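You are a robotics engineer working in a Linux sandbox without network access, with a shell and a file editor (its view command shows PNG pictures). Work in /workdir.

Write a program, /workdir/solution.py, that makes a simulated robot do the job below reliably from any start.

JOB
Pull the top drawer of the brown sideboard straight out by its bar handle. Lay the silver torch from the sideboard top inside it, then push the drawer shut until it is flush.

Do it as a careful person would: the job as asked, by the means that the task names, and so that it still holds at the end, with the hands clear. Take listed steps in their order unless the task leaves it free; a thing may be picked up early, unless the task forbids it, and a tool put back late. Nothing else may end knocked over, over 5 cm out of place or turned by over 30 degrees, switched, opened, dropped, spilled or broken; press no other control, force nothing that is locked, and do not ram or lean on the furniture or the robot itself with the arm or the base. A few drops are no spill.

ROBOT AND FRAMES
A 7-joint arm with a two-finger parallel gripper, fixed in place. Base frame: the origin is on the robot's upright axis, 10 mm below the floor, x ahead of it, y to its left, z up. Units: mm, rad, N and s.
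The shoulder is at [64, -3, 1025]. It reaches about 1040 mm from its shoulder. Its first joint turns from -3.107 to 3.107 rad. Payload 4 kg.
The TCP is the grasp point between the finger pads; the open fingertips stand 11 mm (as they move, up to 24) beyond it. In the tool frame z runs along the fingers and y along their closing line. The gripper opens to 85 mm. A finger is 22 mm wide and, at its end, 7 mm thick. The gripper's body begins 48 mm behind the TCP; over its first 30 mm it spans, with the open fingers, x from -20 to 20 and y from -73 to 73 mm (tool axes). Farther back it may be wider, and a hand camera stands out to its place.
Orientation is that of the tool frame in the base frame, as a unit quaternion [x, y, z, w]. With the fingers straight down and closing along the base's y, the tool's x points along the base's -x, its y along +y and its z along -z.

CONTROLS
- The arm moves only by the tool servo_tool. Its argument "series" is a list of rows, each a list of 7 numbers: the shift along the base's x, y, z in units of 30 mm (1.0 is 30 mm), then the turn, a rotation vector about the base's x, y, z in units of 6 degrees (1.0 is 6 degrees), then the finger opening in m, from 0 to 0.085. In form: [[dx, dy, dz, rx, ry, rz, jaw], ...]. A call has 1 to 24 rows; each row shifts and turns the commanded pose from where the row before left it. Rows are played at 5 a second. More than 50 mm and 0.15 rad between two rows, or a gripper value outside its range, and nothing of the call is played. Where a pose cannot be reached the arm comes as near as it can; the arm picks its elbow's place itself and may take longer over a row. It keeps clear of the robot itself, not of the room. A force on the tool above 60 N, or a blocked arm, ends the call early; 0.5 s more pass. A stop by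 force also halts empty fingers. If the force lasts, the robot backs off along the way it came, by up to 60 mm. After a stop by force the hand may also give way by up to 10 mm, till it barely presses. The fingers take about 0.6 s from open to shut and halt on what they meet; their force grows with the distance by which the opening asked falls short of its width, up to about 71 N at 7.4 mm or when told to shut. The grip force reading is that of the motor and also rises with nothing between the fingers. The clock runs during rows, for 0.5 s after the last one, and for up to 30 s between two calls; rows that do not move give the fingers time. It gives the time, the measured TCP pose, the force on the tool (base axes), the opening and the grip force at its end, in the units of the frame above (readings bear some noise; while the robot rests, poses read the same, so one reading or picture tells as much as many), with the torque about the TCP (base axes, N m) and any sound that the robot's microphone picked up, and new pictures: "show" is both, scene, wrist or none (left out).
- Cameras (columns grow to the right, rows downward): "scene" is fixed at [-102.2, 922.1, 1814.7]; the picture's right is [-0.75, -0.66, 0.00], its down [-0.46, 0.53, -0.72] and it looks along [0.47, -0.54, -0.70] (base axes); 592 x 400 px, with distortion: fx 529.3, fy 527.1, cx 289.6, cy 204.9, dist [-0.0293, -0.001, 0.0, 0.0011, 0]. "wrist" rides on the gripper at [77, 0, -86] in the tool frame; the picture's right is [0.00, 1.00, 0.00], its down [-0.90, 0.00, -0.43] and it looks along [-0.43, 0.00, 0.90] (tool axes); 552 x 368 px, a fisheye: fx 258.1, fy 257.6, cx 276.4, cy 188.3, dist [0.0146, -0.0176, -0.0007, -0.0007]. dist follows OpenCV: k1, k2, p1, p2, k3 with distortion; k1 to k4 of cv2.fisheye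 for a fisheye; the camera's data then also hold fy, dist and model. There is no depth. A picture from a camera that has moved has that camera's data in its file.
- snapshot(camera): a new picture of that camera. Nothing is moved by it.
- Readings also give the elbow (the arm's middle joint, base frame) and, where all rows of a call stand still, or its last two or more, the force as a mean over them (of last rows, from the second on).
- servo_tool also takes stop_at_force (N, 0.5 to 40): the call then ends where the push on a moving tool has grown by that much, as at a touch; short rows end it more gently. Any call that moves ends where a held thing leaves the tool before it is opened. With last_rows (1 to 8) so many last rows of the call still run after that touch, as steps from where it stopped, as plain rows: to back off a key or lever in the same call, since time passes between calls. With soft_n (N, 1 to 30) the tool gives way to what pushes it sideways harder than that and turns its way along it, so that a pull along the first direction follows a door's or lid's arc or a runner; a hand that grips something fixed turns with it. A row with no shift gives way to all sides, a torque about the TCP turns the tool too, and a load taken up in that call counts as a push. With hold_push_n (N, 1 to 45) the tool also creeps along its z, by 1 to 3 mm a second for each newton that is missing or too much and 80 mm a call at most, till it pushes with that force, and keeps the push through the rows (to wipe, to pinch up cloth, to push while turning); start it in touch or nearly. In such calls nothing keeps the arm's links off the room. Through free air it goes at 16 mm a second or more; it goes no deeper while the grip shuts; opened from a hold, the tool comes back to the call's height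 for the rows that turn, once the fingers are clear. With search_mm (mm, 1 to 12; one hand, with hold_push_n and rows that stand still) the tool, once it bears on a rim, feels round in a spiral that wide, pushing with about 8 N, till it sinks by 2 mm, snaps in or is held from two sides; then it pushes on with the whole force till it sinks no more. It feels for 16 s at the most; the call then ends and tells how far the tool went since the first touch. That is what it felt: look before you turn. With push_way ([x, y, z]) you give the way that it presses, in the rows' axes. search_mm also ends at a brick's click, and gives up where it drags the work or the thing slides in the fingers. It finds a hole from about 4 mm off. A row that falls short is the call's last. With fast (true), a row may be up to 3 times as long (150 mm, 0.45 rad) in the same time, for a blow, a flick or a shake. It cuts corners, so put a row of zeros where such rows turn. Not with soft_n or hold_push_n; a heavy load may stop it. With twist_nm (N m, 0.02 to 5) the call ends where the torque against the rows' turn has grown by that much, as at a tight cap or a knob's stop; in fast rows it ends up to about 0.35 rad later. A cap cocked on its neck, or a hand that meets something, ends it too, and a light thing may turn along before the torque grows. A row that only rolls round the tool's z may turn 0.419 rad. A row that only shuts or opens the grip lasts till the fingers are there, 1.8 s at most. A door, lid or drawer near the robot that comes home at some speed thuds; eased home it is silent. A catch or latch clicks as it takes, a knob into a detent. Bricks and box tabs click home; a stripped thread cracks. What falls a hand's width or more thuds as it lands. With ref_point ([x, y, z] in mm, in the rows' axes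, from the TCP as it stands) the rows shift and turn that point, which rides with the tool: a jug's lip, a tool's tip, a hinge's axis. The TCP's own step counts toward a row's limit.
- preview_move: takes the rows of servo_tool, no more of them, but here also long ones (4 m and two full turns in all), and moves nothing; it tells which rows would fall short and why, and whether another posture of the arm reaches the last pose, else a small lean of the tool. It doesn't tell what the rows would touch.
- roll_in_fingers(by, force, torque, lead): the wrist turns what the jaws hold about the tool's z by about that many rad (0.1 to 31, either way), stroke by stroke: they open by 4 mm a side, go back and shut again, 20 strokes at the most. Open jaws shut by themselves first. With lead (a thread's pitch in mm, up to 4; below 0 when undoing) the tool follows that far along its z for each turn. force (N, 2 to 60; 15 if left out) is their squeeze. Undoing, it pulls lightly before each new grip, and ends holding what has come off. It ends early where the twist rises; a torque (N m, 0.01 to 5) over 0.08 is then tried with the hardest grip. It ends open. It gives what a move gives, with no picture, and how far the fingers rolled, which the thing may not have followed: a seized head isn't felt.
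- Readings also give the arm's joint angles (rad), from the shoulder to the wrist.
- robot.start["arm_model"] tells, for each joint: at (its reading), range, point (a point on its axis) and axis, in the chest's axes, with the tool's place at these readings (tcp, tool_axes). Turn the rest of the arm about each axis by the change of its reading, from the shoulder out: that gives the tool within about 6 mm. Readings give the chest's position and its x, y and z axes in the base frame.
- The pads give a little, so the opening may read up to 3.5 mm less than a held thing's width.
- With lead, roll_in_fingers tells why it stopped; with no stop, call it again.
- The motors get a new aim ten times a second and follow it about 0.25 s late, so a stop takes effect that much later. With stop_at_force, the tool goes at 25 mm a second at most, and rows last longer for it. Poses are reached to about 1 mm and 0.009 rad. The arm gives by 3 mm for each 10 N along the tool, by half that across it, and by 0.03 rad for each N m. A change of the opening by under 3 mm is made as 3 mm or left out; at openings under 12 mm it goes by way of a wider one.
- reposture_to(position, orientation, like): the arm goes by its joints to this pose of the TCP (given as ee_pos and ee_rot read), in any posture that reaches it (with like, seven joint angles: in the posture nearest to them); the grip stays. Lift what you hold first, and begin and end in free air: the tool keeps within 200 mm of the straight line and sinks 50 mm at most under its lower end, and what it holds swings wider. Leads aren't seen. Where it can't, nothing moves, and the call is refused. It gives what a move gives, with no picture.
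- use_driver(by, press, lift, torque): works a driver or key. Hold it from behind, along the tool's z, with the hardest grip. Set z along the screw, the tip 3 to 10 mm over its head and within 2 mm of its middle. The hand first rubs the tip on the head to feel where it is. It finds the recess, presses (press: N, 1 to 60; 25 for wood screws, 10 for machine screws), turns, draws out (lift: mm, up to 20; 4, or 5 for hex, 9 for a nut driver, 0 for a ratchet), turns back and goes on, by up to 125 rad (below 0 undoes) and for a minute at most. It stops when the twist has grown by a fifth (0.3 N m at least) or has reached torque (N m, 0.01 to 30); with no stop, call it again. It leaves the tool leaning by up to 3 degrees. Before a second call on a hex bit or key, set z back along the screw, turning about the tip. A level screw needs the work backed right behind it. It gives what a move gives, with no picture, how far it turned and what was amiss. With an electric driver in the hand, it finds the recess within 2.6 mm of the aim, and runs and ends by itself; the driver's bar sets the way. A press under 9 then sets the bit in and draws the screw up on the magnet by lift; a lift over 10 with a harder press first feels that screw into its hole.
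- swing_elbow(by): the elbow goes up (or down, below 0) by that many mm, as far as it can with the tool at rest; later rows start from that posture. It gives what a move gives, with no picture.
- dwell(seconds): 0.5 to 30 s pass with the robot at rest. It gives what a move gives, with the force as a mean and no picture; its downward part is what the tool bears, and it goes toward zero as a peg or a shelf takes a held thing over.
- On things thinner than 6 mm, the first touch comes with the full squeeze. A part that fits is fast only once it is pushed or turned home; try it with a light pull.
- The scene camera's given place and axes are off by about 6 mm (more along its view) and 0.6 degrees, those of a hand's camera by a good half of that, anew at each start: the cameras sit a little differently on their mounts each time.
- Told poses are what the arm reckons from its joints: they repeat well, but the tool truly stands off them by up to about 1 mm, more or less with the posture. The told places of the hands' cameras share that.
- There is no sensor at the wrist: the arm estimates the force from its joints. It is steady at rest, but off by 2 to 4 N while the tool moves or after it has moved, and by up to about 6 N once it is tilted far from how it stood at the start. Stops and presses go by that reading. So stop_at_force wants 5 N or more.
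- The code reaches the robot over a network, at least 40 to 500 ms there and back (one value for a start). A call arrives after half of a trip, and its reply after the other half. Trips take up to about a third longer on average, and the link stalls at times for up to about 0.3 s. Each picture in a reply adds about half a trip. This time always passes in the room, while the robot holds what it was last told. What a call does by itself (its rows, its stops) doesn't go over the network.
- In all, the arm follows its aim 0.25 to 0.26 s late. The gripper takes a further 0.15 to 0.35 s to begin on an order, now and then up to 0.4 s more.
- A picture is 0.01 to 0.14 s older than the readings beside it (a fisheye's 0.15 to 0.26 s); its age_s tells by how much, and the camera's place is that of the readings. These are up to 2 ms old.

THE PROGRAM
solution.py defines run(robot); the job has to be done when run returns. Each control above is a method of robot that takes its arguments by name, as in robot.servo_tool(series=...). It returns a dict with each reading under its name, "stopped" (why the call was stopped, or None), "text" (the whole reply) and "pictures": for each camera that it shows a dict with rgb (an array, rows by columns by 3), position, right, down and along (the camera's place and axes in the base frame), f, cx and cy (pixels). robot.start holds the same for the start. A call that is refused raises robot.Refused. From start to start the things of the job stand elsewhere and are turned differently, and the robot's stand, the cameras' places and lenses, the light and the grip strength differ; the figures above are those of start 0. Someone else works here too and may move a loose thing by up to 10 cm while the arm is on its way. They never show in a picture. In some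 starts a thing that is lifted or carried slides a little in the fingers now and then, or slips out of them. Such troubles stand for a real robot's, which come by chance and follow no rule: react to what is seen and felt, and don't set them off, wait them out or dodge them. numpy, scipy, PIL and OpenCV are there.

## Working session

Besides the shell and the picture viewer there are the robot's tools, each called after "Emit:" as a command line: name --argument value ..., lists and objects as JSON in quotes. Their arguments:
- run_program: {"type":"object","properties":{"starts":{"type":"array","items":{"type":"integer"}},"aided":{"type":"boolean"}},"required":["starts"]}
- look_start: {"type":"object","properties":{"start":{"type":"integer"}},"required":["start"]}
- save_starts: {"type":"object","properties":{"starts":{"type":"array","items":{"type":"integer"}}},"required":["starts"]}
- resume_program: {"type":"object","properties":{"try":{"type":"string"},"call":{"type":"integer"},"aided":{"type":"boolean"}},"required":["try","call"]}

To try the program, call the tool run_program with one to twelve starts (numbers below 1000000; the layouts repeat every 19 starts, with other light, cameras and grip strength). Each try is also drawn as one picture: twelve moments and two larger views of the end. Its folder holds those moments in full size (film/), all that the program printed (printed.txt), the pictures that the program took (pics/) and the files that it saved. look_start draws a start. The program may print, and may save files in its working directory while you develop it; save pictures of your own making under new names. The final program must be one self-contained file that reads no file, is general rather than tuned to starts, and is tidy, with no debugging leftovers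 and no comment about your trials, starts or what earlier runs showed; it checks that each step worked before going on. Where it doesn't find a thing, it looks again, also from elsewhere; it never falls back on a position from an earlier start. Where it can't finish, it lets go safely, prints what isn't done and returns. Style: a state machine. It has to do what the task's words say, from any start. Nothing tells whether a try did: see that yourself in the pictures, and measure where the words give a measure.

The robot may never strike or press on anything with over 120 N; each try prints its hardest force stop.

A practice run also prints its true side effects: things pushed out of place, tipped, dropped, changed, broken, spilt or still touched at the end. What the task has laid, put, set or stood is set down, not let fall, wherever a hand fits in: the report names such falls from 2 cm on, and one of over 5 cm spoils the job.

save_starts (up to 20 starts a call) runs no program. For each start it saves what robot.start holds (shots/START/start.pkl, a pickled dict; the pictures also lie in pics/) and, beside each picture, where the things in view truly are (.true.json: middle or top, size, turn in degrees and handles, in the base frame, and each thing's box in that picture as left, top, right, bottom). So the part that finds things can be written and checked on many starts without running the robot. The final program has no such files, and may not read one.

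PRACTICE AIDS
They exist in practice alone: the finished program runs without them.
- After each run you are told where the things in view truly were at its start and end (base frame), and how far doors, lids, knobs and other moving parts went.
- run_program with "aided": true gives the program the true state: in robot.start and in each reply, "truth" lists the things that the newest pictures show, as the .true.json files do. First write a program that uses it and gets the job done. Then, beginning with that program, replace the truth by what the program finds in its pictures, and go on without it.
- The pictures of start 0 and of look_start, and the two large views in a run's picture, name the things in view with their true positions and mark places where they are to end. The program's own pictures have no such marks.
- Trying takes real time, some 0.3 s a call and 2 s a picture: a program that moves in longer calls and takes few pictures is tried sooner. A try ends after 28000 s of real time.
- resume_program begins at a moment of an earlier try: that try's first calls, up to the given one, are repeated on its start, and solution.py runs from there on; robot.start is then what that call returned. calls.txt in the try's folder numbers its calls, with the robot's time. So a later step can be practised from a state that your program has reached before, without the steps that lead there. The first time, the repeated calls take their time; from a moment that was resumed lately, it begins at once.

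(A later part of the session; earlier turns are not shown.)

```bash
cd /workdir/dev && cat -n program.py | sed -n 1,460p
```

```text
     1	"""Open the sideboard's top drawer, lay the torch in it and push the drawer shut.
     2	
     3	Everything is found with the hand camera.  Once the drawer's bar is found, the work is done in the
     4	sideboard's frame: origin at the middle of the shut top drawer's bar, x into the sideboard, y to
     5	the left, z up.  Lengths are in mm.
     6	"""
     7	from collections import Counter
     8	from itertools import product
     9	
    10	import cv2
    11	import numpy as np
    12	from scipy.optimize import least_squares
    13	from scipy.spatial import cKDTree
    14	from scipy.spatial.transform import Rotation
    15	
    16	X, Y, Z = np.eye(3)
    17	
    18	# The sideboard, measured from the top drawer's bar.
    19	BAR_LENGTH, BAR_WIDTH, BAR_SPACING = 167.0, 12.0, 236.0
    20	TOP_Z, TOP_X, TOP_Y = 140.0, (20.0, 420.0), (-585.0, 585.0)
    21	FLOOR_Z, FLOOR_X, FLOOR_Y = -85.0, (68.0, 388.0), (-152.0, 152.0)
    22	WALL_Z, PANEL_Z, PANEL_X = 60.0, 120.0, 58.0
    23	PULL_TO, OPEN_ENOUGH, FLUSH = 295.0, 275.0, 2.5
    24	
    25	# The torch, measured from the middle of its knurled barrel towards its head.
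    26	TORCH_STATIONS, TORCH_RADII = (-60.0, 45.0, 68.0, 107.0), (14.8, 14.8, 22.0, 22.0)
    27	BARREL, REST_HEIGHT, REST_PITCH = 29.5, 17.6, 0.047
    28	LYING_SPREAD, NEARBY = (5, 5, 0.05, 0.06, 0.001), np.array([-70.0, 70.0])
    29	
    30	# The robot.
    31	CAMERA = np.array([77.0, 0.0, -86.0])
    32	SHOULDER, WRIST_BACK, TWIST_LIMIT = np.array([60.0, 0.0, 1025.0]), 310.0, 2.2
    33	WRIST_NEAR, WRIST_FAR, ARM_GIVE = 410.0, 715.0, 0.7
    34	WIDE_JAW, BAR_JAW, TORCH_JAW, RELEASE_JAW = 85.0, 40.0, 50.0, 42.0
    35	HOVER, EDGE_MARGIN, CARRY_Z, ENTRY_HEIGHT = 150.0, 80.0, TOP_Z + 170.0, TOP_Z + 45.0 - FLOOR_Z
    36	
    37	# Postures in which the elbow stays away from the mast on the robot's stand.
    38	LOOKOUT_POSTURE = [1.0, 0.65, -0.85, 1.5, 1.1, 1.45, -0.5]
    39	PUSH_POSTURE = [1.35, 0.8, -0.6, 1.6, 1.15, 1.45, -0.85]
    40	
    41	
    42	# ---------------------------------------------------------------- geometry
    43	
    44	def unit(v):
    45	    return v / np.linalg.norm(v, axis=-1, keepdims=True)
    46	
    47	
    48	def heading(yaw, pitch=0.0):
    49	    yaw, pitch = np.broadcast_arrays(yaw, pitch)
    50	    return np.stack([np.cos(yaw) * np.cos(pitch), np.sin(yaw) * np.cos(pitch), np.sin(pitch)], -1)
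    51	
    52	
    53	def turn(axis, angle):
    54	    return Rotation.from_rotvec(axis * angle).as_matrix()
    55	
    56	
    57	def hand_axes(lean, side):
    58	    """Tool axes with the fingers leaning `lean` degrees from down towards x, the camera to `side`."""
    59	    z = heading(0.0, np.radians(lean - 90))
    60	    x = unit(side - z * (side @ z))
    61	    return np.c_[x, np.cross(z, x), z]
    62	
    63	
    64	def grid(xs, ys, z, step):
    65	    x, y = np.meshgrid(np.arange(*xs, step), np.arange(*ys, step), indexing="ij")
    66	    return np.stack([x, y, np.full_like(x, z)], -1)
    67	
    68	
    69	def disc(size):
    70	    return cv2.getStructuringElement(cv2.MORPH_ELLIPSE, (size, size))
    71	
    72	
    73	class Frame:
    74	    """A frame given by its origin and axes (columns) in the base frame."""
    75	
    76	    def __init__(self, origin=np.zeros(3), axes=np.eye(3)):
    77	        self.origin, self.axes = np.array(origin, float), axes
    78	
    79	    def from_base(self, point):
    80	        return (np.asarray(point, float) - self.origin) @ self.axes
    81	
    82	    def to_base(self, point):
    83	        return point @ self.axes.T + self.origin
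    84	
    85	
    86	class View:
    87	    """A picture of the hand's fisheye camera, corrected for how it sits on its mount."""
    88	
    89	    def __init__(self, picture, mount=np.zeros(6), frame=Frame(), jaw=WIDE_JAW):
    90	        self.finger_row, self.finger_column = 198 + 0.35 * jaw, 0.9 * jaw - 5
    91	        axes = np.array([picture["right"], picture["down"], picture["along"]], float)
    92	        self.eye = frame.from_base(picture["position"] + mount[:3] @ axes)
    93	        self.axes = Rotation.from_rotvec(-mount[3:]).as_matrix() @ axes @ frame.axes
    94	        self.focal = np.array([picture["f"], picture["fy"]], float)
    95	        self.centre = np.array([picture["cx"], picture["cy"]], float)
    96	        self.dist = np.array(picture["dist"], float)
    97	        self.rgb = cv2.GaussianBlur(np.asarray(picture["rgb"], np.float32), (0, 0), 0.8) + 4
    98	        self.light = np.log(self.rgb[..., 1:].mean(-1))
    99	
   100	    def project(self, points):
   101	        local = (points - self.eye) @ self.axes.T
   102	        radius = np.maximum(np.hypot(local[..., 0], local[..., 1]), 1e-9)
   103	        angle = np.arctan2(radius, local[..., 2])
   104	        scale = angle * np.polyval([*self.dist[::-1], 1], angle ** 2) / radius
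   105	        return local[..., :2] * scale[..., None] * self.focal + self.centre
   106	
   107	    def rays(self, pixels):
   108	        plane = ((pixels - self.centre) / self.focal).reshape(-1, 1, 2)
   109	        flat = cv2.fisheye.undistortPoints(plane, np.eye(3), self.dist).reshape(-1, 2)
   110	        return unit(np.c_[flat, np.ones(len(flat))] @ self.axes)
   111	
   112	    def sample(self, image, points):
   113	        """The image's values at a 2-d array of points, and which of these points are in sight."""
   114	        pixels = self.project(points).astype(np.float32)
   115	        column, row = pixels[..., 0] - self.centre[0], pixels[..., 1]
   116	        seen = (row > 1) & (np.hypot(column, row - self.centre[1]) < 262)
   117	        seen &= row < self.finger_row + 60 * (np.abs(column) < self.finger_column)
   118	        return cv2.remap(image, pixels, None, cv2.INTER_LINEAR, borderMode=cv2.BORDER_REPLICATE), seen
   119	
   120	
   121	# ---------------------------------------------------------------- the drawer bars
   122	
   123	def bright_rods(view):
   124	    """The two end rays of each thin, bright, colourless rod that stands out from wood."""
   125	    cool = np.exp(view.light)
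   126	    red = np.log(view.rgb[..., 0]) - view.light
   127	    ground = cv2.morphologyEx(cv2.GaussianBlur(cool, (0, 0), 1), cv2.MORPH_OPEN, disc(27))
   128	    count, labels = cv2.connectedComponents(((cool > 1.55 * ground) & (cool > ground + 22)).astype(np.uint8))
   129	    rods = []
   130	    for label in np.flatnonzero(np.bincount(labels.ravel(), minlength=count)[1:] >= 40) + 1:
   131	        blob = (labels == label).astype(np.uint8)
   132	        around = cv2.dilate(blob, disc(11)) > cv2.dilate(blob, disc(5))
   133	        if np.median(red[around]) < np.median(red[blob > 0]) + 0.08:
   134	            continue
   135	        rays = view.rays(np.argwhere(blob)[:, ::-1])
   136	        middle, along, across = np.linalg.svd(rays, full_matrices=False)[2]
   137	        middle = middle * np.sign(middle @ rays[0])
   138	        angles = np.arctan2(rays @ along, rays @ middle)
   139	        if np.ptp(angles) > max(0.1, 24 * np.std(rays @ across)):
   140	            rods.append(np.array([np.cos(a) * middle + np.sin(a) * along for a in (angles.min(), angles.max())]))
   141	    return rods
   142	
   143	
   144	def bar_ends(middle, yaw, length=BAR_LENGTH):
   145	    return middle + np.outer([-0.5, 0.5], heading(yaw + np.pi / 2)) * length
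   146	
   147	
   148	def level_bars(view):
   149	    """Middle and facing of each rod below the camera, taken as a level drawer bar."""
   150	    bars = []
   151	    for rod in bright_rods(view):
   152	        if rod[:, 2].max() < -0.2:
   153	            ends = rod / -rod[:, 2:]
   154	            ends *= (BAR_LENGTH + 4) / np.linalg.norm(ends[1] - ends[0])
   155	            inward = np.cross(ends[1] - ends[0], Z)
   156	            inward *= np.sign(inward @ ends.mean(0))
   157	            bars.append((view.eye + ends.mean(0), np.arctan2(inward[1], inward[0])))
   158	    return bars
   159	
   160	
   161	def top_bar(bars):
   162	    """The highest bar that has a like one a drawer's height below it."""
   163	    stacked = [(middle, yaw) for (middle, yaw), (lower, lower_yaw) in product(bars, bars)
   164	               if np.linalg.norm(middle - lower - BAR_SPACING * Z) < 50 and np.cos(yaw - lower_yaw) > 0.99]
   165	    return max(stacked, key=lambda bar: bar[0][2], default=None)
   166	
   167	
   168	def matching_rod(view, rods, ends, tolerance):
   169	    """The rod whose end rays pass nearest to these ends, in their order."""
   170	    def miss(rod):
   171	        return np.linalg.norm(np.cross(ends - view.eye, rod), axis=1).max()
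   172	    near = [way for rod in rods for way in (rod, rod[::-1]) if miss(way) < tolerance]
   173	    return min(near, key=miss, default=None)
   174	
   175	
   176	def calibrate(pictures, middle, yaw):
   177	    """Fit the camera's mount and the two upper bars to their sights from many sides.
   178	
   179	    Returns the mount, the middles of the two bars and their facing, or None without enough sights.
   180	    """
   181	    guesses, sights = np.array([middle, middle - BAR_SPACING * Z]), []
   182	    for view in map(View, pictures):
   183	        rods = bright_rods(view)
   184	        for bar, guess in enumerate(guesses):
   185	            rod = matching_rod(view, rods, bar_ends(guess, yaw), 30)
   186	            if rod is not None:
   187	                sights.append((bar, view, rod @ view.axes.T))
   188	    if sum(bar == 0 for bar, _, _ in sights) < 3:
   189	        return None
   190	
   191	    def misfit(x):
   192	        mount, bars, (facing, length, blur) = x[:6], x[6:12].reshape(2, 3), x[12:]
   193	        errors = [mount[:3] / 12, mount[3:] / 0.02, (bars[0] - bars[1] - BAR_SPACING * Z) / 100,
   194	                  [(length - BAR_LENGTH) / 3, (blur - 0.5) / 1.7]]
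   195	        for bar, view, rod in sights:
   196	            rays = Rotation.from_rotvec(mount[3:]).apply(rod) @ view.axes
   197	            ways = bar_ends(bars[bar], facing, length) - view.eye - mount[:3] @ view.axes
   198	            normal, distance = unit(np.cross(*rays)), np.linalg.norm(ways, axis=1)
   199	            overhang = 6 * np.abs(unit(ways) @ heading(facing + np.pi / 2)) + blur * distance / view.focal[0]
   200	            lengthwise = np.sum(ways * np.cross(normal, rays), 1) + (-1, 1) * overhang
   201	            errors += [error / np.hypot(1, distance / 250) for error in (ways @ normal, 0.4 * lengthwise)]
   202	        return np.concatenate(errors)
   203	
   204	    start = np.r_[np.zeros(6), guesses.ravel(), yaw, BAR_LENGTH, 0.5]
   205	    scale = np.r_[1, 1, 1, 0.003, 0.003, 0.003, np.ones(6), 0.01, 1, 1]
   206	    x = least_squares(misfit, start, x_scale=scale, loss="soft_l1", f_scale=0.5).x
   207	    return x[:6], x[6:12].reshape(2, 3), x[12]
   208	
   209	
   210	def drawer_opening(view):
   211	    """How far the top drawer is out, from a view in the sideboard's frame, or None."""
   212	    for rod in bright_rods(view):
   213	        normal = np.cross(*rod)
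   214	        opening = -(view.eye @ normal) / normal[0]
   215	        if -30 < opening < 340 and matching_rod(view, [rod], bar_ends(-opening * X, 0.0), 14) is not None:
   216	            return opening
   217	    return None
   218	
   219	
   220	# ---------------------------------------------------------------- the torch
   221	
   222	def torch_radius(station):
   223	    return np.interp(station, TORCH_STATIONS, TORCH_RADII)
   224	
   225	
   226	def outline_score(view, poses, reach, contrast):
   227	    """How much brighter than its surroundings the torch's outline is (-1 to 1) at each pose.
   228	
   229	    A pose is the barrel's middle, then the yaw and the pitch of the way to the head.
   230	    """
   231	    middle, axis = poses[:, None, :3], heading(poses[:, 3], poses[:, 4])[:, None]
   232	    side = np.cross(axis, middle - view.eye)
   233	    distance = np.linalg.norm(side, axis=-1, keepdims=True)
   234	    side = side / distance
   235	    facing = np.cross(axis, side)
   236	    stations = np.linspace(TORCH_STATIONS[0] + 4, TORCH_STATIONS[-1] - 4, 24)[:, None]
   237	    width = torch_radius(stations)
   238	    width = width * np.sqrt(1 + (width / distance) ** 2)
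   239	    arc = np.linspace(-0.9, 0.9, 6)[:, None]
   240	    edges = [(middle + stations * axis + sign * width * side, sign * side) for sign in (-1, 1)]
   241	    for end, sign in ((0, -1), (-1, 1)):
   242	        centre = middle + TORCH_STATIONS[end] * axis
   243	        bulge = sign * np.sign(np.sum((centre - view.eye) * axis, -1, keepdims=True)) * facing
   244	        edges.append((centre + TORCH_RADII[end] * (np.sin(arc) * side + np.cos(arc) * bulge), sign * axis))
   245	    inner, _ = view.sample(view.light, np.concatenate([p - reach * n for p, n in edges], 1))
   246	    outer, seen = view.sample(view.light, np.concatenate([p + reach * n for p, n in edges], 1))
   247	    return (np.tanh((inner - outer) / contrast) * seen).sum(1) / np.maximum(seen.sum(1), 0.45 * seen.shape[1])
   248	
   249	
   250	def fit_torch(views, pose, spread, contrast=0.25):
   251	    """The pose near `pose` whose outline suits the views best, and its score."""
   252	    random = np.random.default_rng(0)
   253	    prior, spread = np.array(pose, float), np.array(spread, float)
   254	    pose, covariance = prior, np.diag(spread ** 2)
   255	    for reach in (7, 6, 5, 4, 3, 3, 2.5, 2.5, 2, 2):
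   256	        poses = random.multivariate_normal(pose, covariance, 400)
   257	        scores = np.mean([outline_score(view, poses, reach, contrast) for view in views], 0)
   258	        best = poses[np.argsort(0.004 * (((poses - prior) / spread) ** 2).sum(1) - scores)[:40]]
   259	        pose, covariance = best.mean(0), 1.6 * np.cov(best.T) + np.diag((0.03 * spread) ** 2)
   260	    return pose, np.mean([outline_score(view, pose[None], 3, contrast) for view in views])
   261	
   262	
   263	def locate_torch(views, xs, ys, ground, contrast=0.25, cell=3.0):
   264	    """The best pose, and its score, of a torch that lies on a level patch."""
   265	    points = grid((xs[0] - 90, xs[1] + 90), (ys[0] - 90, ys[1] + 90), ground + 20, cell)
   266	    shine, count = np.zeros((2, *points.shape[:2]), np.float32)
   267	    for view in views:
   268	        light, seen = view.sample(view.light, points)
   269	        shine += np.tanh(cv2.morphologyEx(light, cv2.MORPH_TOPHAT, disc(21)) / (1.5 * contrast)) * seen
   270	        count += seen
   271	    shine /= np.maximum(count, 1)
   272	    offsets = grid((-40 * cell, 41 * cell), (-40 * cell, 41 * cell), 0.0, cell)
   273	    yaws, matches = np.radians(np.arange(0, 360, 7.5)), []
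   274	    for yaw in yaws:
   275	        along, across = offsets @ heading(yaw), np.abs(offsets @ heading(yaw + np.pi / 2))
   276	        outside = np.max([across - torch_radius(along), TORCH_STATIONS[0] - along, along - TORCH_STATIONS[-1]], 0)
   277	        body, rim = outside < 0, (outside > 3) & (outside < 13)
   278	        matches.append(cv2.filter2D(shine, -1, (body / body.sum() - rim / rim.sum()).astype(np.float32)))
   279	    match, way = np.max(matches, 0), np.argmax(matches, 0)
   280	    match[(points[..., :2] < (xs[0], ys[0])).any(-1) | (points[..., :2] > (xs[1], ys[1])).any(-1)] = -1
   281	    found = []
   282	    for _ in range(3):
   283	        peak = np.unravel_index(match.argmax(), match.shape)
   284	        match[np.linalg.norm(points - points[peak], axis=-1) < 40] = -1
   285	        pose = np.r_[points[peak][:2], ground + REST_HEIGHT, yaws[way[peak]], REST_PITCH]
   286	        good = sorted(views, key=lambda view: -outline_score(view, pose[None], 7, contrast)[0])[:2]
   287	        found.append(fit_torch(good, pose, LYING_SPREAD, contrast))
   288	    return max(found, key=lambda result: result[1])
   289	
   290	
   291	# ---------------------------------------------------------------- what stands around
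   292	
   293	def bare_mask(view, patch):
   294	    """Which pixels belong to the wide, smooth surface whose colour prevails on the patch."""
   295	    logs = np.log(cv2.GaussianBlur(view.rgb, (0, 0), 0.8))
   296	    edges = cv2.morphologyEx(logs.mean(-1), cv2.MORPH_GRADIENT, disc(3))
   297	    looks = np.dstack([logs[..., 0] - logs[..., 1], logs[..., 2] - logs[..., 1], logs.mean(-1), edges])
   298	    values, seen = view.sample(looks, patch)
   299	    usual = np.median(values[seen], 0)
   300	    change = looks - usual
   301	    plain = ((change > (-0.09, -0.14, -0.8, -1)) & (change < (0.12, 0.14, 0.45, 0.05 + usual[3]))).all(-1)
   302	    _, labels = cv2.connectedComponents(cv2.erode(plain.astype(np.uint8), disc(9)))
   303	    shares = np.bincount(view.sample(labels.astype(np.float32), patch)[0][seen].astype(int), minlength=labels.max() + 1)
   304	    wide = (shares > 0.08 * seen.sum())[labels] & (labels > 0)
   305	    return cv2.dilate(wide.astype(np.float32), disc(13))
   306	
   307	
   308	def clutter(views, xs, ys, ground, cell=4.0):
   309	    """Places and heights of the things on a level patch: the space through which no view sees it bare."""
   310	    patch = grid(xs, ys, ground, cell)
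   311	    masks = [bare_mask(view, patch) for view in views]
   312	    standing, heights = np.ones(patch.shape[:2], bool), np.zeros(patch.shape[:2])
   313	    for level in np.arange(4.0, 240.0, 10.0):
   314	        bare, seen = np.array([view.sample(mask, patch + level * Z) for view, mask in zip(views, masks)]).swapaxes(0, 1)
   315	        standing &= seen.any(0) & ((bare * seen).max(0) < 0.7)
   316	        heights[standing] = level + 8
   317	    return patch[heights > 0], heights[heights > 0]
   318	
   319	
   320	# ---------------------------------------------------------------- planning
   321	
   322	def fingertip(jaw):
   323	    """How far the fingertips stand beyond the TCP at this opening."""
   324	    return np.sqrt(57.15 ** 2 - (jaw / 2 - 5) ** 2) - 32.1
   325	
   326	
   327	def hand_balls(jaw):
   328	    """Balls (x, y, z, radius) in the tool frame that cover the hand at this opening."""
   329	    link = 38 + 0.18 * jaw
   330	    half = [(x, jaw / 2 + 3.5, fingertip(jaw) - back, 5) for x in (-7, 7) for back in (4, 18)]
   331	    half += [(0, jaw / 2 + 8, -22, 15), (0, link, -52, 20), (0, link, -72, 20), (60, 28, -150, 28)]
   332	    middle = [(84, 0, -95, 27), (-47, 0, -97, 24)] + [(0, 0, z, 42) for z in (-100, -145, -200, -255, -310)]
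   333	    return np.r_[half, np.array(half) * (1, -1, 1, 1), middle]
   334	
   335	
   336	def torch_balls(pose):
   337	    stations = np.array([-50.0, -30, -10, 10, 30, 50, 70, 92])
   338	    return np.c_[pose[:3] + np.outer(stations, heading(*pose[3:])), torch_radius(stations) + 3]
   339	
   340	
   341	def columns(places, heights):
   342	    """Points that fill upright columns of these heights over these places."""
   343	    heights = np.broadcast_to(heights, len(places))
   344	    levels = np.arange(0.0, heights.max(initial=0) + 1, 8.0)
   345	    return np.concatenate([places[heights >= level] + level * Z for level in levels])
   346	
   347	
   348	def fence(start, end, bottom, top):
   349	    count = int(np.hypot(*np.subtract(end, start)) / 8) + 2
   350	    return columns(np.linspace((*start, bottom), (*end, bottom), count), top - bottom)
   351	
   352	
   353	def clearance(obstacles, balls, positions, axes):
   354	    """The least room left round the balls, up to 40 mm, with the tool at each of these positions."""
   355	    centres = np.atleast_2d(positions)[:, None] + balls[:, :3] @ axes.T
   356	    distances = obstacles.query(centres, distance_upper_bound=100)[0]
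   357	    return np.minimum((distances - balls[:, 3]).min(1), 40)
   358	
   359	
   360	def overreach(frame, position, axes):
   361	    """How far the wrist is beyond its reach, or so near that the upper arm could swing over backwards."""
   362	    wrist = frame.to_base(position - WRIST_BACK * axes[:, 2]) - SHOULDER
   363	    return np.maximum(np.linalg.norm(wrist, axis=-1) - WRIST_FAR, WRIST_NEAR - np.linalg.norm(wrist[..., :2], axis=-1))
   364	
   365	
   366	def twist(frame, position, axes):
   367	    """The hand's turn against the arm, which the last joint has to make."""
   368	    outward, side = frame.to_base(position) - SHOULDER, frame.axes @ axes[:, 0]
   369	    return np.arctan2(np.cross(outward, side)[2], outward[:2] @ side[:2])
   370	
   371	
   372	def within_reach(frame, position, axes):
   373	    """These axes, leaned from or towards the robot as far as it takes to reach the position."""
   374	    pivot = unit(np.cross(position - frame.from_base(SHOULDER), Z))
   375	    leaned = (turn(pivot, lean) @ axes for lean in np.radians(sorted(range(-30, 40, 2), key=abs)))
   376	    return next((way for way in leaned if overreach(frame, position, way) <= 0), axes)
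   377	
   378	
   379	def finger_drop(axes, jaws):
   380	    """How far the lowest corner of a fingertip gets below the TCP at these openings."""
   381	    return max(np.abs(axes[2]) @ (11, jaw / 2 + 7, fingertip(jaw)) for jaw in jaws)
   382	
   383	
   384	def grasp_pose(torch, way):
   385	    """The tool's pose for a grasp of this way, and how far the shut pads then reach past the torch's axis."""
   386	    facing, roll, pitch, station = way
   387	    along = heading(torch[3])
   388	    axes = turn(along, roll) @ np.c_[facing * along, np.cross(facing * along, Z), -Z] @ turn(Y, pitch)
   389	    depth = (finger_drop(axes, (BARREL, TORCH_JAW)) + 3 - REST_HEIGHT - station * REST_PITCH) / -axes[2, 2]
   390	    return torch[:3] + station * heading(*torch[3:]) - depth * axes[:, 2], axes, fingertip(BARREL) - depth
   391	
   392	
   393	def plan_grasp(frame, torch, obstacles):
   394	    """The way to grasp (camera's side, roll, pitch, place on the barrel) that is safest and in reach."""
   395	    balls = hand_balls(TORCH_JAW)
   396	    balls[:, 3] += 0.14 * np.clip(-balls[:, 2], 0, 100)
   397	
   398	    def cost(way):
   399	        facing, roll, pitch, station = way
   400	        position, axes, hold = grasp_pose(torch, way)
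   401	        path = position - np.outer(np.linspace(0, HOVER, 4), axes[:, 2])
   402	        room, beyond = clearance(obstacles, balls, path, axes).min(), overreach(frame, path, axes).clip(0)
   403	        return np.sum(np.square([
   404	            roll / 0.35, max(pitch / 0.35, -pitch / 0.15), station / 15, facing < 0, max(12 - room, 0) / 5,
   405	            max(7 - hold, 0) / 2, beyond[0] / 4, beyond[-1] / 15, 30 * (abs(twist(frame, position, axes)) > TWIST_LIMIT)]))
   406	
   407	    rolls, pitches = np.radians(range(-28, 29, 4)), np.radians(range(-24, 37, 6))
   408	    return min(product((1, -1), rolls, pitches, (0, -12, -24, -36)), key=cost)
   409	
   410	
   411	def plan_lift(frame, held, position, axes, obstacles):
   412	    """Where to lift the held torch to: up, past what stands near, and in from the top's edges."""
   413	    balls = np.r_[hand_balls(BARREL), torch_balls(held)]
   414	
   415	    def cost(way):
   416	        path = position + np.outer(np.linspace(0.2, 1, 5), way)
   417	        room, beyond = clearance(obstacles, balls, path, axes).min(), overreach(frame, path[-1], axes)
   418	        exposed = (np.array([TOP_X[0], TOP_Y[0]]) + EDGE_MARGIN - path[-1, :2]).clip(0)
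   419	        return np.sum(np.square([*way[:2] / 40, *exposed / 25, max(25 - room, 0) / 4, max(beyond, 0) / 5]))
   420	
   421	    return position + min(grid((-80, 61), (-60, 61), HOVER, 20.0).reshape(-1, 3), key=cost)
   422	
   423	
   424	def plan_laying(frame, held, position, axes, obstacles, opening):
   425	    """The tool's pose, in reach from this one, that lays the held torch level in the drawer with room to spare."""
   426	    along = unit(heading(*held[3:]) * (1, 0, 1))
   427	    in_tool, (now_x, now_y, _) = np.c_[along, Y, np.cross(along, Y)], axes @ along
   428	    spots = grid((FLOOR_X[0] - opening + 30, TOP_X[0] - 30), (FLOOR_Y[0] + 32, FLOOR_Y[1] - 31),
   429	                 FLOOR_Z + REST_HEIGHT, 8.0).reshape(-1, 3)
   430	    options = []
   431	    for swing in np.radians(range(-135, 136, 15)):
   432	        yaw = np.arctan2(now_y, now_x) + swing
   433	        lying, closing = heading(yaw, REST_PITCH), -np.sign(along[0]) * heading(yaw + np.pi / 2)
   434	        upright = np.c_[lying, closing, np.cross(lying, closing)] @ in_tool.T
   435	        goal_twist = twist(frame, spots.mean(0), upright)
   436	        if abs(goal_twist) > TWIST_LIMIT or abs(goal_twist - twist(frame, position, axes)) > np.pi:
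   437	            continue
   438	        torch_room = clearance(obstacles, torch_balls(held), spots - upright @ held[:3], upright)
   439	        free = torch_room > torch_room.max() - 25
   440	        for roll in np.radians(range(-16, 17, 8)):
   441	            goal = turn(lying, roll) @ upright
   442	            places = spots[free] - goal @ held[:3]
   443	            room = np.minimum(torch_room[free], clearance(obstacles, hand_balls(RELEASE_JAW), places, goal))
   444	            beyond = np.maximum(overreach(frame, places, goal), overreach(frame, places + ENTRY_HEIGHT * Z, goal))
   445	            sunk = FLOOR_Z - places[0, 2] + finger_drop(goal, (BARREL, RELEASE_JAW))
   446	            cost = ((30 - room).clip(0) / 6) ** 2 + (beyond.clip(0) / 3) ** 2
   447	            cost += (swing / 2) ** 2 + (roll / 0.3) ** 2 + (max(sunk, 0) / 3) ** 2
   448	            options.append((cost.min(), places[cost.argmin()], goal))
   449	    return min(options, key=lambda option: option[0])[1:]
   450	
   451	
   452	# ---------------------------------------------------------------- the arm
   453	
   454	class Trouble(Exception):
   455	    """The job can't go on."""
   456	
   457	
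   458	class Arm:
   459	    """The robot, moved and read in a working frame."""
   460	
```

```bash
cd /workdir/dev && cat -n program.py | sed -n 461,900p; cat build.sh
```

```text
   461	    def __init__(self, robot):
   462	        self.robot, self.reading = robot, robot.start
   463	        self.frame, self.mount, self.jaw = Frame(), np.zeros(6), WIDE_JAW
   464	
   465	    @property
   466	    def tool(self):
   467	        return Frame(self.reading["ee_pos"], Rotation.from_quat(self.reading["ee_rot"]).as_matrix())
   468	
   469	    @property
   470	    def position(self):
   471	        return self.frame.from_base(self.reading["ee_pos"])
   472	
   473	    @property
   474	    def axes(self):
   475	        return self.frame.axes.T @ self.tool.axes
   476	
   477	    def holds(self, width):
   478	        return self.jaw == 0 and abs(self.reading["finger_gap"] - width) < 4.5
   479	
   480	    def shift(self, offset, rotation=np.zeros(3), step=40.0, **options):
   481	        """Shift and turn the tool in even rows.  Returns False if that was stopped or fell short."""
   482	        count = int(max(1, np.ceil(np.linalg.norm(offset) / step), np.ceil(np.linalg.norm(rotation) / 0.12)))
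   483	        row = np.r_[self.frame.axes @ offset / 30, np.degrees(self.frame.axes @ rotation) / 6] / count
   484	        for done in range(0, count, 24):
   485	            series = [[*row.tolist(), self.jaw / 1000]] * min(24, count - done)
   486	            self.reading = self.robot.servo_tool(series=series, **options)
   487	            if self.reading["stopped"] or "out of reach" in self.reading["text"]:
   488	                return False
   489	        return True
   490	
   491	    def move(self, position, axes, step=40.0, **options):
   492	        """Go straight to a pose and make up what is left over.  Returns whether the tool is there."""
   493	        for _ in range(2):
   494	            rotation = Rotation.from_matrix(axes @ self.axes.T).as_rotvec()
   495	            if np.linalg.norm(position - self.position) < 2 and np.linalg.norm(rotation) < 0.015:
   496	                break
   497	            if not self.shift(position - self.position, rotation, step, **options):
   498	                return False
   499	        return np.linalg.norm(position - self.position) < 6
   500	
   501	    def travel(self, position, axes, step=40.0):
   502	        """Move through free air, leaning the hand if the reach calls for it."""
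   503	        return self.move(position, within_reach(self.frame, position, axes), step)
   504	
   505	    def reposture(self, position, axes, like):
   506	        """Go to a pose in the posture nearest to `like`, or straight there if that is refused."""
   507	        orientation = Rotation.from_matrix(self.frame.axes @ axes).as_quat().tolist()
   508	        try:
   509	            self.reading = self.robot.reposture_to(position=self.frame.to_base(position).tolist(),
   510	                                                   orientation=orientation, like=like)
   511	        except self.robot.Refused:
   512	            self.move(position, axes)
   513	
   514	    def unload(self):
   515	        """Give way to a marked force, so that the arm doesn't spring when the fingers open."""
   516	        force = np.array(self.reading["ft_force"]) @ self.frame.axes
   517	        if np.linalg.norm(force) > 12:
   518	            self.shift(ARM_GIVE * force)
   519	
   520	    def raise_elbow(self):
   521	        """Undo the sideways drift of the elbow, which would bring joints to their ends."""
   522	        if abs(self.reading["joint angles"][2]) > 0.4:
   523	            self.reading = self.robot.swing_elbow(by=200)
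   524	
   525	    def grip(self, jaw, **options):
   526	        self.jaw = jaw
   527	        self.shift(np.zeros(3), **options)
   528	
   529	    def picture(self):
   530	        self.shift(np.zeros(3), show="wrist")
   531	        return self.reading["pictures"]["wrist"]
   532	
   533	    def look(self, in_tool_frame=False):
   534	        picture = self.picture()
   535	        return View(picture, self.mount, self.tool if in_tool_frame else self.frame, self.reading["finger_gap"])
   536	
   537	    def look_down(self, x, y, height, lean=25):
   538	        """A view with the camera at this height over the sideboard's top."""
   539	        axes = hand_axes(lean, X)
   540	        self.jaw = WIDE_JAW
   541	        self.travel(np.array([x, y, TOP_Z + height]) - axes @ CAMERA, axes)
   542	        return self.look()
   543	
   544	
   545	# ---------------------------------------------------------------- the job
   546	
   547	class Job:
   548	    """The state machine.  Each state does one step, checks it and returns the next state."""
   549	
   550	    STEPS = ("open the top drawer", "lay the torch in it", "push it shut")
   551	    MOST_VISITS = 7
   552	
   553	    def __init__(self, robot):
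   554	        self.arm, self.visits = Arm(robot), Counter()
   555	        self.steps_done = 0
   556	        self.pictures = [robot.start["pictures"]["wrist"]]
   557	        self.opening = 0.0
   558	        self.empty_drawer, self.drawer_obstacles = [], None
   559	        self.torch, self.top_obstacles = None, None
   560	        self.pick, self.held, self.place = None, None, None
   561	
   562	    def run(self):
   563	        state = self.find_drawer
   564	        try:
   565	            while state:
   566	                self.visits[state] += 1
   567	                if self.visits[state] > self.MOST_VISITS:
   568	                    raise Trouble(f"too many tries to {state.__name__.replace('_', ' ')}")
   569	                state = state()
   570	            print("Done: the torch lies in the top drawer, which is shut.")
   571	        except (Trouble, self.arm.robot.Refused) as trouble:
   572	            self.let_go()
   573	            print(f"Stopped ({trouble}). Not done: {', '.join(self.STEPS[self.steps_done:])}.")
   574	
   575	    def let_go(self):
   576	        """Take the hand off whatever it grips; a held torch is first put back where it lay."""
   577	        arm = self.arm
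   578	        if arm.holds(BARREL):
   579	            self.put_back()
   580	        elif arm.jaw == 0:
   581	            arm.grip(BAR_JAW)
   582	            arm.shift(-90 * arm.axes[:, 2], step=15)
   583	
   584	    # ---- opening the drawer
   585	
   586	    def find_drawer(self):
   587	        """Look for the stack of bars from high lookouts near the robot."""
   588	        arm, bars = self.arm, []
   589	        arm.move(np.array([min(arm.position[0], 330), arm.position[1], 1100]), arm.axes)
   590	        arm.reposture(np.array([280.0, 480, 1000]), hand_axes(35, Y), LOOKOUT_POSTURE)
   591	        for bearing, height, lean in ((0, 1000, 35), (0, 900, 50), (-25, 1000, 40), (-50, 1050, 40), (25, 1000, 40)):
   592	            swing = turn(Z, np.radians(bearing))
   593	            arm.move(swing @ (280.0, 480, height), swing @ hand_axes(lean, Y))
   594	            self.pictures.append(arm.picture())
   595	            bars += level_bars(View(self.pictures[-1]))
   596	            bar = top_bar(bars)
   597	            if bar:
   598	                arm.frame = Frame(bar[0], turn(Z, bar[1]))
   599	                return self.measure_bar
   600	        raise Trouble("the sideboard's drawers were not found")
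   601	
   602	    def measure_bar(self):
   603	        """Fix the bar's place, and the camera's, from closer views."""
   604	        arm = self.arm
   605	        for position, lean, side in (((-200, 0, 170), 45, X), ((-220, 0, 130), 60, Y), ((-130, -30, 20), 80, Y),
   606	                                     ((-75, 0, 45), 60, Y)):
   607	            arm.move(np.array(position, float), hand_axes(lean, side))
   608	            self.pictures.append(arm.picture())
   609	        fit = calibrate(self.pictures, arm.frame.origin, np.arctan2(arm.frame.axes[1, 0], arm.frame.axes[0, 0]))
   610	        if fit is None:
   611	            arm.move(np.array([-220.0, 0, 300]), hand_axes(45, Y))
   612	            arm.frame = Frame()
   613	            return self.find_drawer
   614	        arm.mount, (top, below), yaw = fit
   615	        ajar = (below - top) @ heading(yaw)
   616	        self.opening = ajar if ajar > 5 else 0.0
   617	        arm.frame = Frame(top + self.opening * heading(yaw), turn(Z, yaw))
   618	        return self.pull_drawer
   619	
   620	    def measure_opening(self):
   621	        """Stand off from the bar and see how far the drawer is out."""
   622	        arm, axes = self.arm, hand_axes(60, Y)
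   623	        for back, rise in ((70, 0), (110, 0), (90, 70), (60, 200)):
   624	            arm.move(-self.opening * X - back * axes[:, 2] + rise * Z, axes)
   625	            opening = drawer_opening(arm.look())
   626	            if opening is not None:
   627	                self.opening = opening
   628	                return
   629	        raise Trouble("the drawer's bar was lost from sight")
   630	
   631	    def take_bar(self, lean):
   632	        """Grip the bar's middle.  Returns where the TCP will be with the drawer shut, or None on a miss."""
   633	        arm, axes = self.arm, hand_axes(lean, Y)
   634	        arm.jaw = BAR_JAW if lean > 55 else 30.0
   635	        arm.move(-self.opening * X - 45 * axes[:, 2], axes)
   636	        arm.move(-self.opening * X - 2 * axes[:, 2], axes, step=10, stop_at_force=10)
   637	        arm.grip(0, soft_n=4)
   638	        return arm.position[0] + self.opening if arm.holds(BAR_WIDTH) else None
   639	
   640	    def slide_drawer(self, goal, step):
   641	        """Move the gripped bar along the runners till the TCP is at `goal`, giving way sideways."""
   642	        for _ in range(5):
   643	            left = goal - self.arm.position[0]
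   644	            if abs(left) < 8 or not self.arm.holds(BAR_WIDTH):
   645	                return
   646	            self.arm.shift(left * X, step=step, soft_n=8)
   647	
   648	    def leave_bar(self, shut_x):
   649	        arm = self.arm
   650	        if shut_x is not None:
   651	            self.opening = float(np.clip(shut_x - arm.position[0], 0, PULL_TO))
   652	        arm.grip(BAR_JAW)
   653	        arm.shift(-60 * arm.axes[:, 2], step=30)
   654	        self.measure_opening()
   655	
   656	    def pull_drawer(self):
   657	        """Pull the drawer straight out; after a slip the fingers come down more steeply on the bar."""
   658	        shut_x = self.take_bar(60 if self.visits[self.pull_drawer] == 1 else 46)
   659	        if shut_x is not None:
   660	            self.arm.shift(-min(30, PULL_TO - self.opening) * X, step=5, soft_n=8)
   661	            self.slide_drawer(shut_x - PULL_TO, 12)
   662	            self.arm.unload()
   663	        self.leave_bar(shut_x)
   664	        if self.opening < OPEN_ENOUGH:
   665	            return self.pull_drawer
   666	        self.steps_done = 1
   667	        self.arm.move(self.above_bar(), hand_axes(45, Y))
   668	        return self.look_inside
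   669	
   670	    def above_bar(self):
   671	        return np.array([-self.opening - 60, 0, PANEL_Z + 135])
   672	
   673	    def drawer_views(self):
   674	        return [self.arm.look_down(-130, y, 260) for y in (80, -80)]
   675	
   676	    def drawer_floor(self):
   677	        return (FLOOR_X[0] - self.opening + 12, TOP_X[0] + 20), (FLOOR_Y[0] + 12, FLOOR_Y[1] - 12)
   678	
   679	    def look_inside(self):
   680	        """Note the drawer's walls and what already lies in it."""
   681	        self.empty_drawer = self.drawer_views()
   682	        places, _ = clutter(self.empty_drawer, *self.drawer_floor(), FLOOR_Z)
   683	        front, panel, (right, left) = FLOOR_X[0] - self.opening, PANEL_X - self.opening, FLOOR_Y
   684	        self.drawer_obstacles = cKDTree(np.r_[
   685	            columns(places, 24.0),
   686	            fence((front, right), (TOP_X[0], right), FLOOR_Z, WALL_Z),
   687	            fence((front, left), (TOP_X[0], left), FLOOR_Z, WALL_Z),
   688	            fence((front, right), (front, left), FLOOR_Z, WALL_Z),
   689	            fence((panel, right - 45), (panel, left + 45), WALL_Z, PANEL_Z),
   690	            fence((TOP_X[0], -320), (TOP_X[0], 320), FLOOR_Z, TOP_Z)])
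   691	        return self.find_torch
   692	
   693	    # ---- fetching the torch
   694	
   695	    def find_torch(self):
   696	        """Search the top from above, then map what stands round the torch."""
   697	        arm, views = self.arm, []
   698	        for x, y, lean in ((30, -220, 29), (120, -470, 18), (220, -380, 25), (30, 0, 29), (30, 250, 29)):
   699	            views.append(arm.look_down(x, y, 370, lean))
   700	            if len(views) < 2:
   701	                continue
   702	            pose, score = locate_torch(views[-2:], TOP_X, TOP_Y, TOP_Z)
   703	            if score < 0.5:
   704	                continue
   705	            above = arm.look_down(np.clip(pose[0] - 30, 50, 180), pose[1], 350, 22)
   706	            pose, score = locate_torch([above], pose[0] + NEARBY, pose[1] + NEARBY, TOP_Z)
   707	            if score > 0.65:
   708	                self.map_top(pose, [*views, above])
   709	                arm.raise_elbow()
   710	                return self.grasp_torch
   711	            views.clear()
   712	        return self.check_drawer if self.held is not None else self.find_torch
   713	
   714	    def map_top(self, torch, views):
   715	        places, heights = clutter(views, (TOP_X[0] + 18, TOP_X[1] - 10), (TOP_Y[0] + 12, TOP_Y[1] - 12), TOP_Z)
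   716	        along, across = (places - torch[:3]) @ heading(torch[3]), (places - torch[:3]) @ heading(torch[3] + np.pi / 2)
   717	        other = (np.abs(across) > torch_radius(along) + 18) | (np.abs(along - np.mean(TORCH_STATIONS[::3])) > 100)
   718	        wall = fence((TOP_X[1], TOP_Y[0] - 150), (TOP_X[1], TOP_Y[1]), TOP_Z, TOP_Z + 400)
   719	        self.torch, self.top_obstacles = torch, cKDTree(np.r_[columns(places[other], heights[other]), wall])
   720	
   721	    def grasp_torch(self):
   722	        """Come down on the barrel in stages, checking each time that the torch is still there, and lift it."""
   723	        arm = self.arm
   724	        way = plan_grasp(arm.frame, self.torch, self.top_obstacles)
   725	        position, axes, _ = grasp_pose(self.torch, way)
   726	        arm.jaw = TORCH_JAW
   727	        for back, options in ((HOVER, {}), (65, dict(step=20)), (0, dict(step=5, stop_at_force=10))):
   728	            arm.move(position - back * axes[:, 2], axes, **options)
   729	            pose, score = fit_torch([arm.look()], self.torch, LYING_SPREAD)
   730	            if score < 0.5 or np.linalg.norm(pose[:3] - self.torch[:3]) > 12:
   731	                return self.back_off
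   732	            if back:
   733	                self.torch = pose
   734	                position, axes, _ = grasp_pose(pose, way)
   735	        if np.linalg.norm(position - arm.position) > 10:
   736	            return self.back_off
   737	        arm.grip(0)
   738	        if not arm.holds(BARREL):
   739	            return self.back_off
   740	        along = heading(*self.torch[3:]) @ arm.axes
   741	        self.pick, self.place = (arm.position, arm.axes), None
   742	        self.held = np.r_[(self.torch[:3] - arm.position) @ arm.axes * (1, 0, 1), np.pi * (along[0] < 0), np.arcsin(along[2])]
   743	        arm.shift(plan_lift(arm.frame, self.held, *self.pick, self.top_obstacles) - arm.position, step=15)
   744	        return self.carry_torch
   745	
   746	    def back_off(self):
   747	        """Take the empty hand up and away, to look for the torch afresh."""
   748	        arm = self.arm
   749	        over_drawer = arm.position[0] < TOP_X[0]
   750	        if arm.jaw == 0:
   751	            arm.grip(TORCH_JAW)
   752	        way_up = Z if over_drawer else arm.axes[:, 2] / arm.axes[2, 2]
   753	        arm.shift(max(CARRY_Z - 20 - arm.position[2], 0) * way_up, step=25)
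   754	        arm.travel(np.array([min(arm.position[0], 0), arm.position[1], CARRY_Z + 60]), arm.axes)
   755	        return self.check_drawer if over_drawer else self.find_torch
   756	
   757	    def still_held(self):
   758	        """Feel that the torch is in the fingers; where it is seen to have slid, plan its laying anew."""
   759	        arm = self.arm
   760	        view = arm.look(in_tool_frame=True)
   761	        if not arm.holds(BARREL):
   762	            return False
   763	        _, as_before = fit_torch([view], self.held, (1.5, 1.5, 1.5, 0.015, 0.02), 0.15)
   764	        pose, score = fit_torch([view], self.held, (7, 1.5, 3, 0.015, 0.12), 0.15)
   765	        if score > max(0.7, as_before + 0.3):
   766	            self.held, self.place = pose, None
   767	        if self.place is None:
   768	            self.place = plan_laying(arm.frame, self.held, arm.position, arm.axes, self.drawer_obstacles, self.opening)
   769	        return True
   770	
   771	    def route(self):
   772	        """Waypoints from the torch's place to the drawer, along the top's front strip and never over the open floor."""
   773	        start = np.clip(self.pick[0][1], TOP_Y[0] + EDGE_MARGIN, TOP_Y[1] - EDGE_MARGIN)
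   774	        corner = np.clip(start, -170, 170)
   775	        return np.array([[80, start, CARRY_Z], [60, corner, CARRY_Z], [-70, 0.4 * corner, CARRY_Z]])
   776	
   777	    def carry_torch(self):
   778	        """Carry the torch over the drawer, turning it on the way as it is to lie."""
   779	        arm = self.arm
   780	        for leg, waypoint in enumerate(self.route()):
   781	            if not self.still_held():
   782	                return self.back_off
   783	            if not arm.travel(waypoint, self.place[1] if leg else arm.axes, step=25):
   784	                return self.put_back if arm.holds(BARREL) else self.back_off
   785	        return self.lay_torch
   786	
   787	    def put_back(self):
   788	        """Set the torch down again where it was taken up, to grasp it anew."""
   789	        arm, (position, axes) = self.arm, self.pick
   790	        arm.shift(max(CARRY_Z - 40 - arm.position[2], 0) * Z, step=20)
   791	        start, corner, _ = self.route()
   792	        if arm.position[0] < TOP_X[0]:
   793	            arm.travel(corner, arm.axes, step=25)
   794	        arm.travel(start, axes, step=25)
   795	        arm.move(position - HOVER * axes[:, 2], axes, step=25)
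   796	        arm.move(position - 40 * axes[:, 2], axes, step=10)
   797	        self.set_down(position, -axes[:, 2])
   798	        arm.grip(TORCH_JAW)
   799	        arm.shift(-HOVER * axes[:, 2], step=20)
   800	        return self.back_off
   801	
   802	    # ---- laying it in and shutting the drawer
   803	
   804	    def lay_torch(self):
   805	        """Lower the torch in stages till the floor bears it, and let go."""
   806	        arm = self.arm
   807	        for height in (ENTRY_HEIGHT, 110, 35):
   808	            if not self.still_held():
   809	                return self.back_off
   810	            position, axes = self.place
   811	            lined_up = height == ENTRY_HEIGHT or arm.move(np.r_[position[:2], arm.position[2]], axes, step=15)
   812	            if not (lined_up and arm.move(position + height * Z, axes, step=20)):
   813	                return self.put_back if arm.holds(BARREL) else self.back_off
   814	        if not self.set_down(position, Z):
   815	            return self.put_back
   816	        arm.grip(RELEASE_JAW)
   817	        arm.shift(30 * Z, step=10)
   818	        arm.shift((position[2] + ENTRY_HEIGHT - arm.position[2]) * Z, step=30)
   819	        return self.check_drawer
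   820	
   821	    def set_down(self, position, way_up):
   822	        """Feel down to the ground; a torch that meets it with one end is pressed level.  Returns whether it is."""
   823	        arm = self.arm
   824	        for force, slack in ((12, 8), (22, 8), (22, 12), (22, 16)):
   825	            arm.shift(position - 25 * way_up - arm.position, step=3, stop_at_force=force)
   826	            if arm.position[2] < position[2] + slack:
   827	                return True
   828	        return False
   829	
   830	    def check_drawer(self):
   831	        """See that the torch lies on the drawer's floor: it is what has appeared since the drawer was empty."""
   832	        views = self.drawer_views()
   833	        for view, empty in zip(views, self.empty_drawer):
   834	            view.light = view.light - empty.light
   835	        _, score = locate_torch(views, *self.drawer_floor(), FLOOR_Z, 0.15)
   836	        if score < 0.5:
   837	            return self.find_torch
   838	        self.steps_done = 2
   839	        self.arm.reposture(self.above_bar(), hand_axes(45, Y), PUSH_POSTURE)
   840	        self.arm.jaw = BAR_JAW
   841	        self.measure_opening()
   842	        return self.push_drawer
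   843	
   844	    def push_drawer(self):
   845	        """Push the drawer in by its bar, ease it home against its stop and see that it is flush."""
   846	        arm = self.arm
   847	        shut_x = self.take_bar(60 if self.visits[self.push_drawer] == 1 else 46)
   848	        if shut_x is not None:
   849	            if self.opening > 35:
   850	                self.slide_drawer(shut_x - 25, 12)
   851	            for force in (18, 28, 40):
   852	                free = arm.shift((shut_x - arm.position[0] + 40) * X, step=3, stop_at_force=force)
   853	                if not arm.holds(BAR_WIDTH) or not free and arm.position[0] > shut_x - 1.5:
   854	                    break
   855	        self.leave_bar(shut_x)
   856	        if self.opening > FLUSH:
   857	            return self.push_drawer
   858	        self.steps_done = 3
   859	        arm.move(np.array([-200.0, 0, 150]), hand_axes(60, Y))
   860	        return None
   861	
   862	
   863	def run(robot):
   864	    Job(robot).run()
#!/bin/sh
cd /workdir/dev
if [ "$1" = clean ]; then cp program.py ../solution.py; else cat program.py tail.py > ../solution.py; fi
python3 -c "import ast;ast.parse(open('/workdir/solution.py').read())"
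```

```bash
cd /workdir && ls; ls dev; awk 'length>120 {print FILENAME": "FNR": "length}' dev/program.py; python3 -m pyflakes dev/program.py 2>&1 | head; cat dev/tail.py; cat dev/summ.py
```

```text
dev
pics
runs
shots
solution.py
start0
build.sh
common.py
frames.pkl
gather.py
ik.py
mont.py
ov.py
p1.py
program.py
program_v1.py
rv.py
solution_prev.py
summ.py
t1.py
t10.py
t11.py
t12.py
t13.py
t14.py
t2.py
t3.py
t4.py
t5.py
t6.py
t7.py
t8.py
t9.py
tail.py
vis1.py
dev/program.py: 405: 123
dev/program.py: 742: 126
python3.13: No module named pyflakes


# ---- development recorder
import builtins, pickle, time, traceback
_LOG = []; _REC = []; _TAG = ['start']
np.set_printoptions(precision=2, suppress=True, linewidth=220)
def _log(*a): _LOG.append(' '.join(str(x) for x in a))
class _Spy:
    def __init__(s, robot): s.r = robot; s.start = robot.start; s.Refused = robot.Refused; s.n = 0; s.job = None
    def __getattr__(s, name):
        def call(**kw):
            r = getattr(s.r, name)(**kw); s.n += 1; arm = s.job.arm
            if 'ee_pos' in r:
                _log(f"  {s.n} {r['time_s']}s", name[:5], len(kw.get('series', [])), {k: v for k, v in kw.items() if k in ('stop_at_force', 'soft_n', 'show')}, arm.frame.from_base(r['ee_pos']).round(1), 'F', (np.array(r['ft_force']) @ arm.frame.axes).round(0), 'gap', r['finger_gap'], r['grip_force'], 'j', np.array(r['joint angles']).round(1), (r['stopped'] or '')[:110], [l for l in r['text'].split('\n') if 'heard' in l] or '')
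            if r.get('pictures'):
                _REC.append(dict(tag=f'{s.n}', state=_TAG[0], pictures=r['pictures'], mount=arm.mount, origin=arm.frame.origin, axes=arm.frame.axes, held=s.job.held, torch=s.job.torch, opening=s.job.opening, truth=r.get('truth'), **{k: r.get(k) for k in ('ee_pos', 'ee_rot', 'finger_gap')}))
            return r
        return call
def _trace(name, show=lambda r: r):
    f = globals()[name]
    def g(*a, **k):
        t = time.process_time(); r = f(*a, **k); _log('    >', name, show(r), f'{time.process_time() - t:.1f}s'); return r
    globals()[name] = g
_trace('fit_torch', lambda r: (r[0], round(float(r[1]), 2))); _trace('locate_torch', lambda r: round(float(r[1]), 2)); _trace('drawer_opening'); _trace('calibrate', lambda r: r and (r[0][:3], np.degrees(r[0][3:]), r[1].ravel(), np.degrees(r[2])))
_trace('plan_grasp', lambda w: (w[0], np.degrees(w[1:3]), w[3])); _trace('plan_laying', lambda r: (r[0], r[1][:, 0], r[1][:, 2])); _trace('plan_lift')
def _state(name):
    f = getattr(Job, name)
    def g(self): _TAG[0] = name; _log('STATE', name); _PATH.append(name); return f(self)
    g.__name__ = name; setattr(Job, name, g)
_PATH = []
for _n in 'find_drawer measure_bar pull_drawer look_inside find_torch grasp_torch back_off put_back carry_torch lay_torch check_drawer push_drawer'.split(): _state(_n)
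def run(robot):
    spy = _Spy(robot); job = Job(spy); spy.job = job
    try: job.run()
    except Exception: _log(traceback.format_exc()); print(traceback.format_exc()[-600:])
    print(' '.join(p[:2] + p[p.index('_'):][:2] for p in _PATH))
    open('log.txt', 'w').write('\n'.join(_LOG) + '\n'); pickle.dump(_REC, open('rec.pkl', 'wb'))
import sys,re,glob,numpy as np
for d in sorted(sum([glob.glob(f'/workdir/runs/{a}*') for a in sys.argv[1:]],[])):
    try: L=open(d+'/log.txt').read().split('\n')
    except FileNotFoundError: continue
    J=[];st='';out=[];lay=None;last=None
    for l in L:
        if l.startswith('STATE'): st=l.split()[1]
        m=re.search(r' j \[([^\]]*)\]',l)
        if m and st!='find_drawer': J.append(list(map(float,m.group(1).split())))
        p=re.search(r'\} \[([^\]]*)\] F \[([^\]]*)\] gap ([\d.]+)',l)
        if p: last=np.array(list(map(float,p.group(1).split())));gap=float(p.group(3))
        nums=lambda s:np.array(list(map(float,re.findall(r'-?\d+\.?\d*',s.split('>',1)[1]))))
        if 'plan_grasp' in l: out.append('G'+','.join(str(int(x)) for x in nums(l)))
        if 'plan_lift' in l: z0=last;out.append('L'+','.join(str(int(round(x))) for x in (nums(l)[:3]-last)[:2]))
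        if 'plan_laying' in l: lay=nums(l)[:3];out.append('P')
        if 'left the tool' in l: out.append(f'SLIP[{st} {last.round()} up {last[2]-z0[2]:.0f}]')
        if st=='lay_torch' and 'stop_at_force' in l: out.append(f'dz{last[2]-lay[2]:.0f}/g{gap}')
        if 'locate_torch' in l: out.append(('s' if st=='find_torch' else 'c')+l.split()[2])
        if 'heard' in l and 'click' not in l: out.append(st+l[l.index('heard'):])
        if 'stopped' in l and 'as was asked' not in l and 'left the tool' not in l: out.append(st+':'+l[l.index('stopped'):][:70])
        if 'drawer_opening' in l: out.append('o'+l.split()[2][:5])
    J=np.array(J)
    print(d.split('/')[-1],'j1',J[:,0].max(),'j6',J[:,5].max(),'j2',J[:,1].min(),'j3',abs(J[:,2]).max(),'j7',abs(J[:,6]).max(),*out)
```

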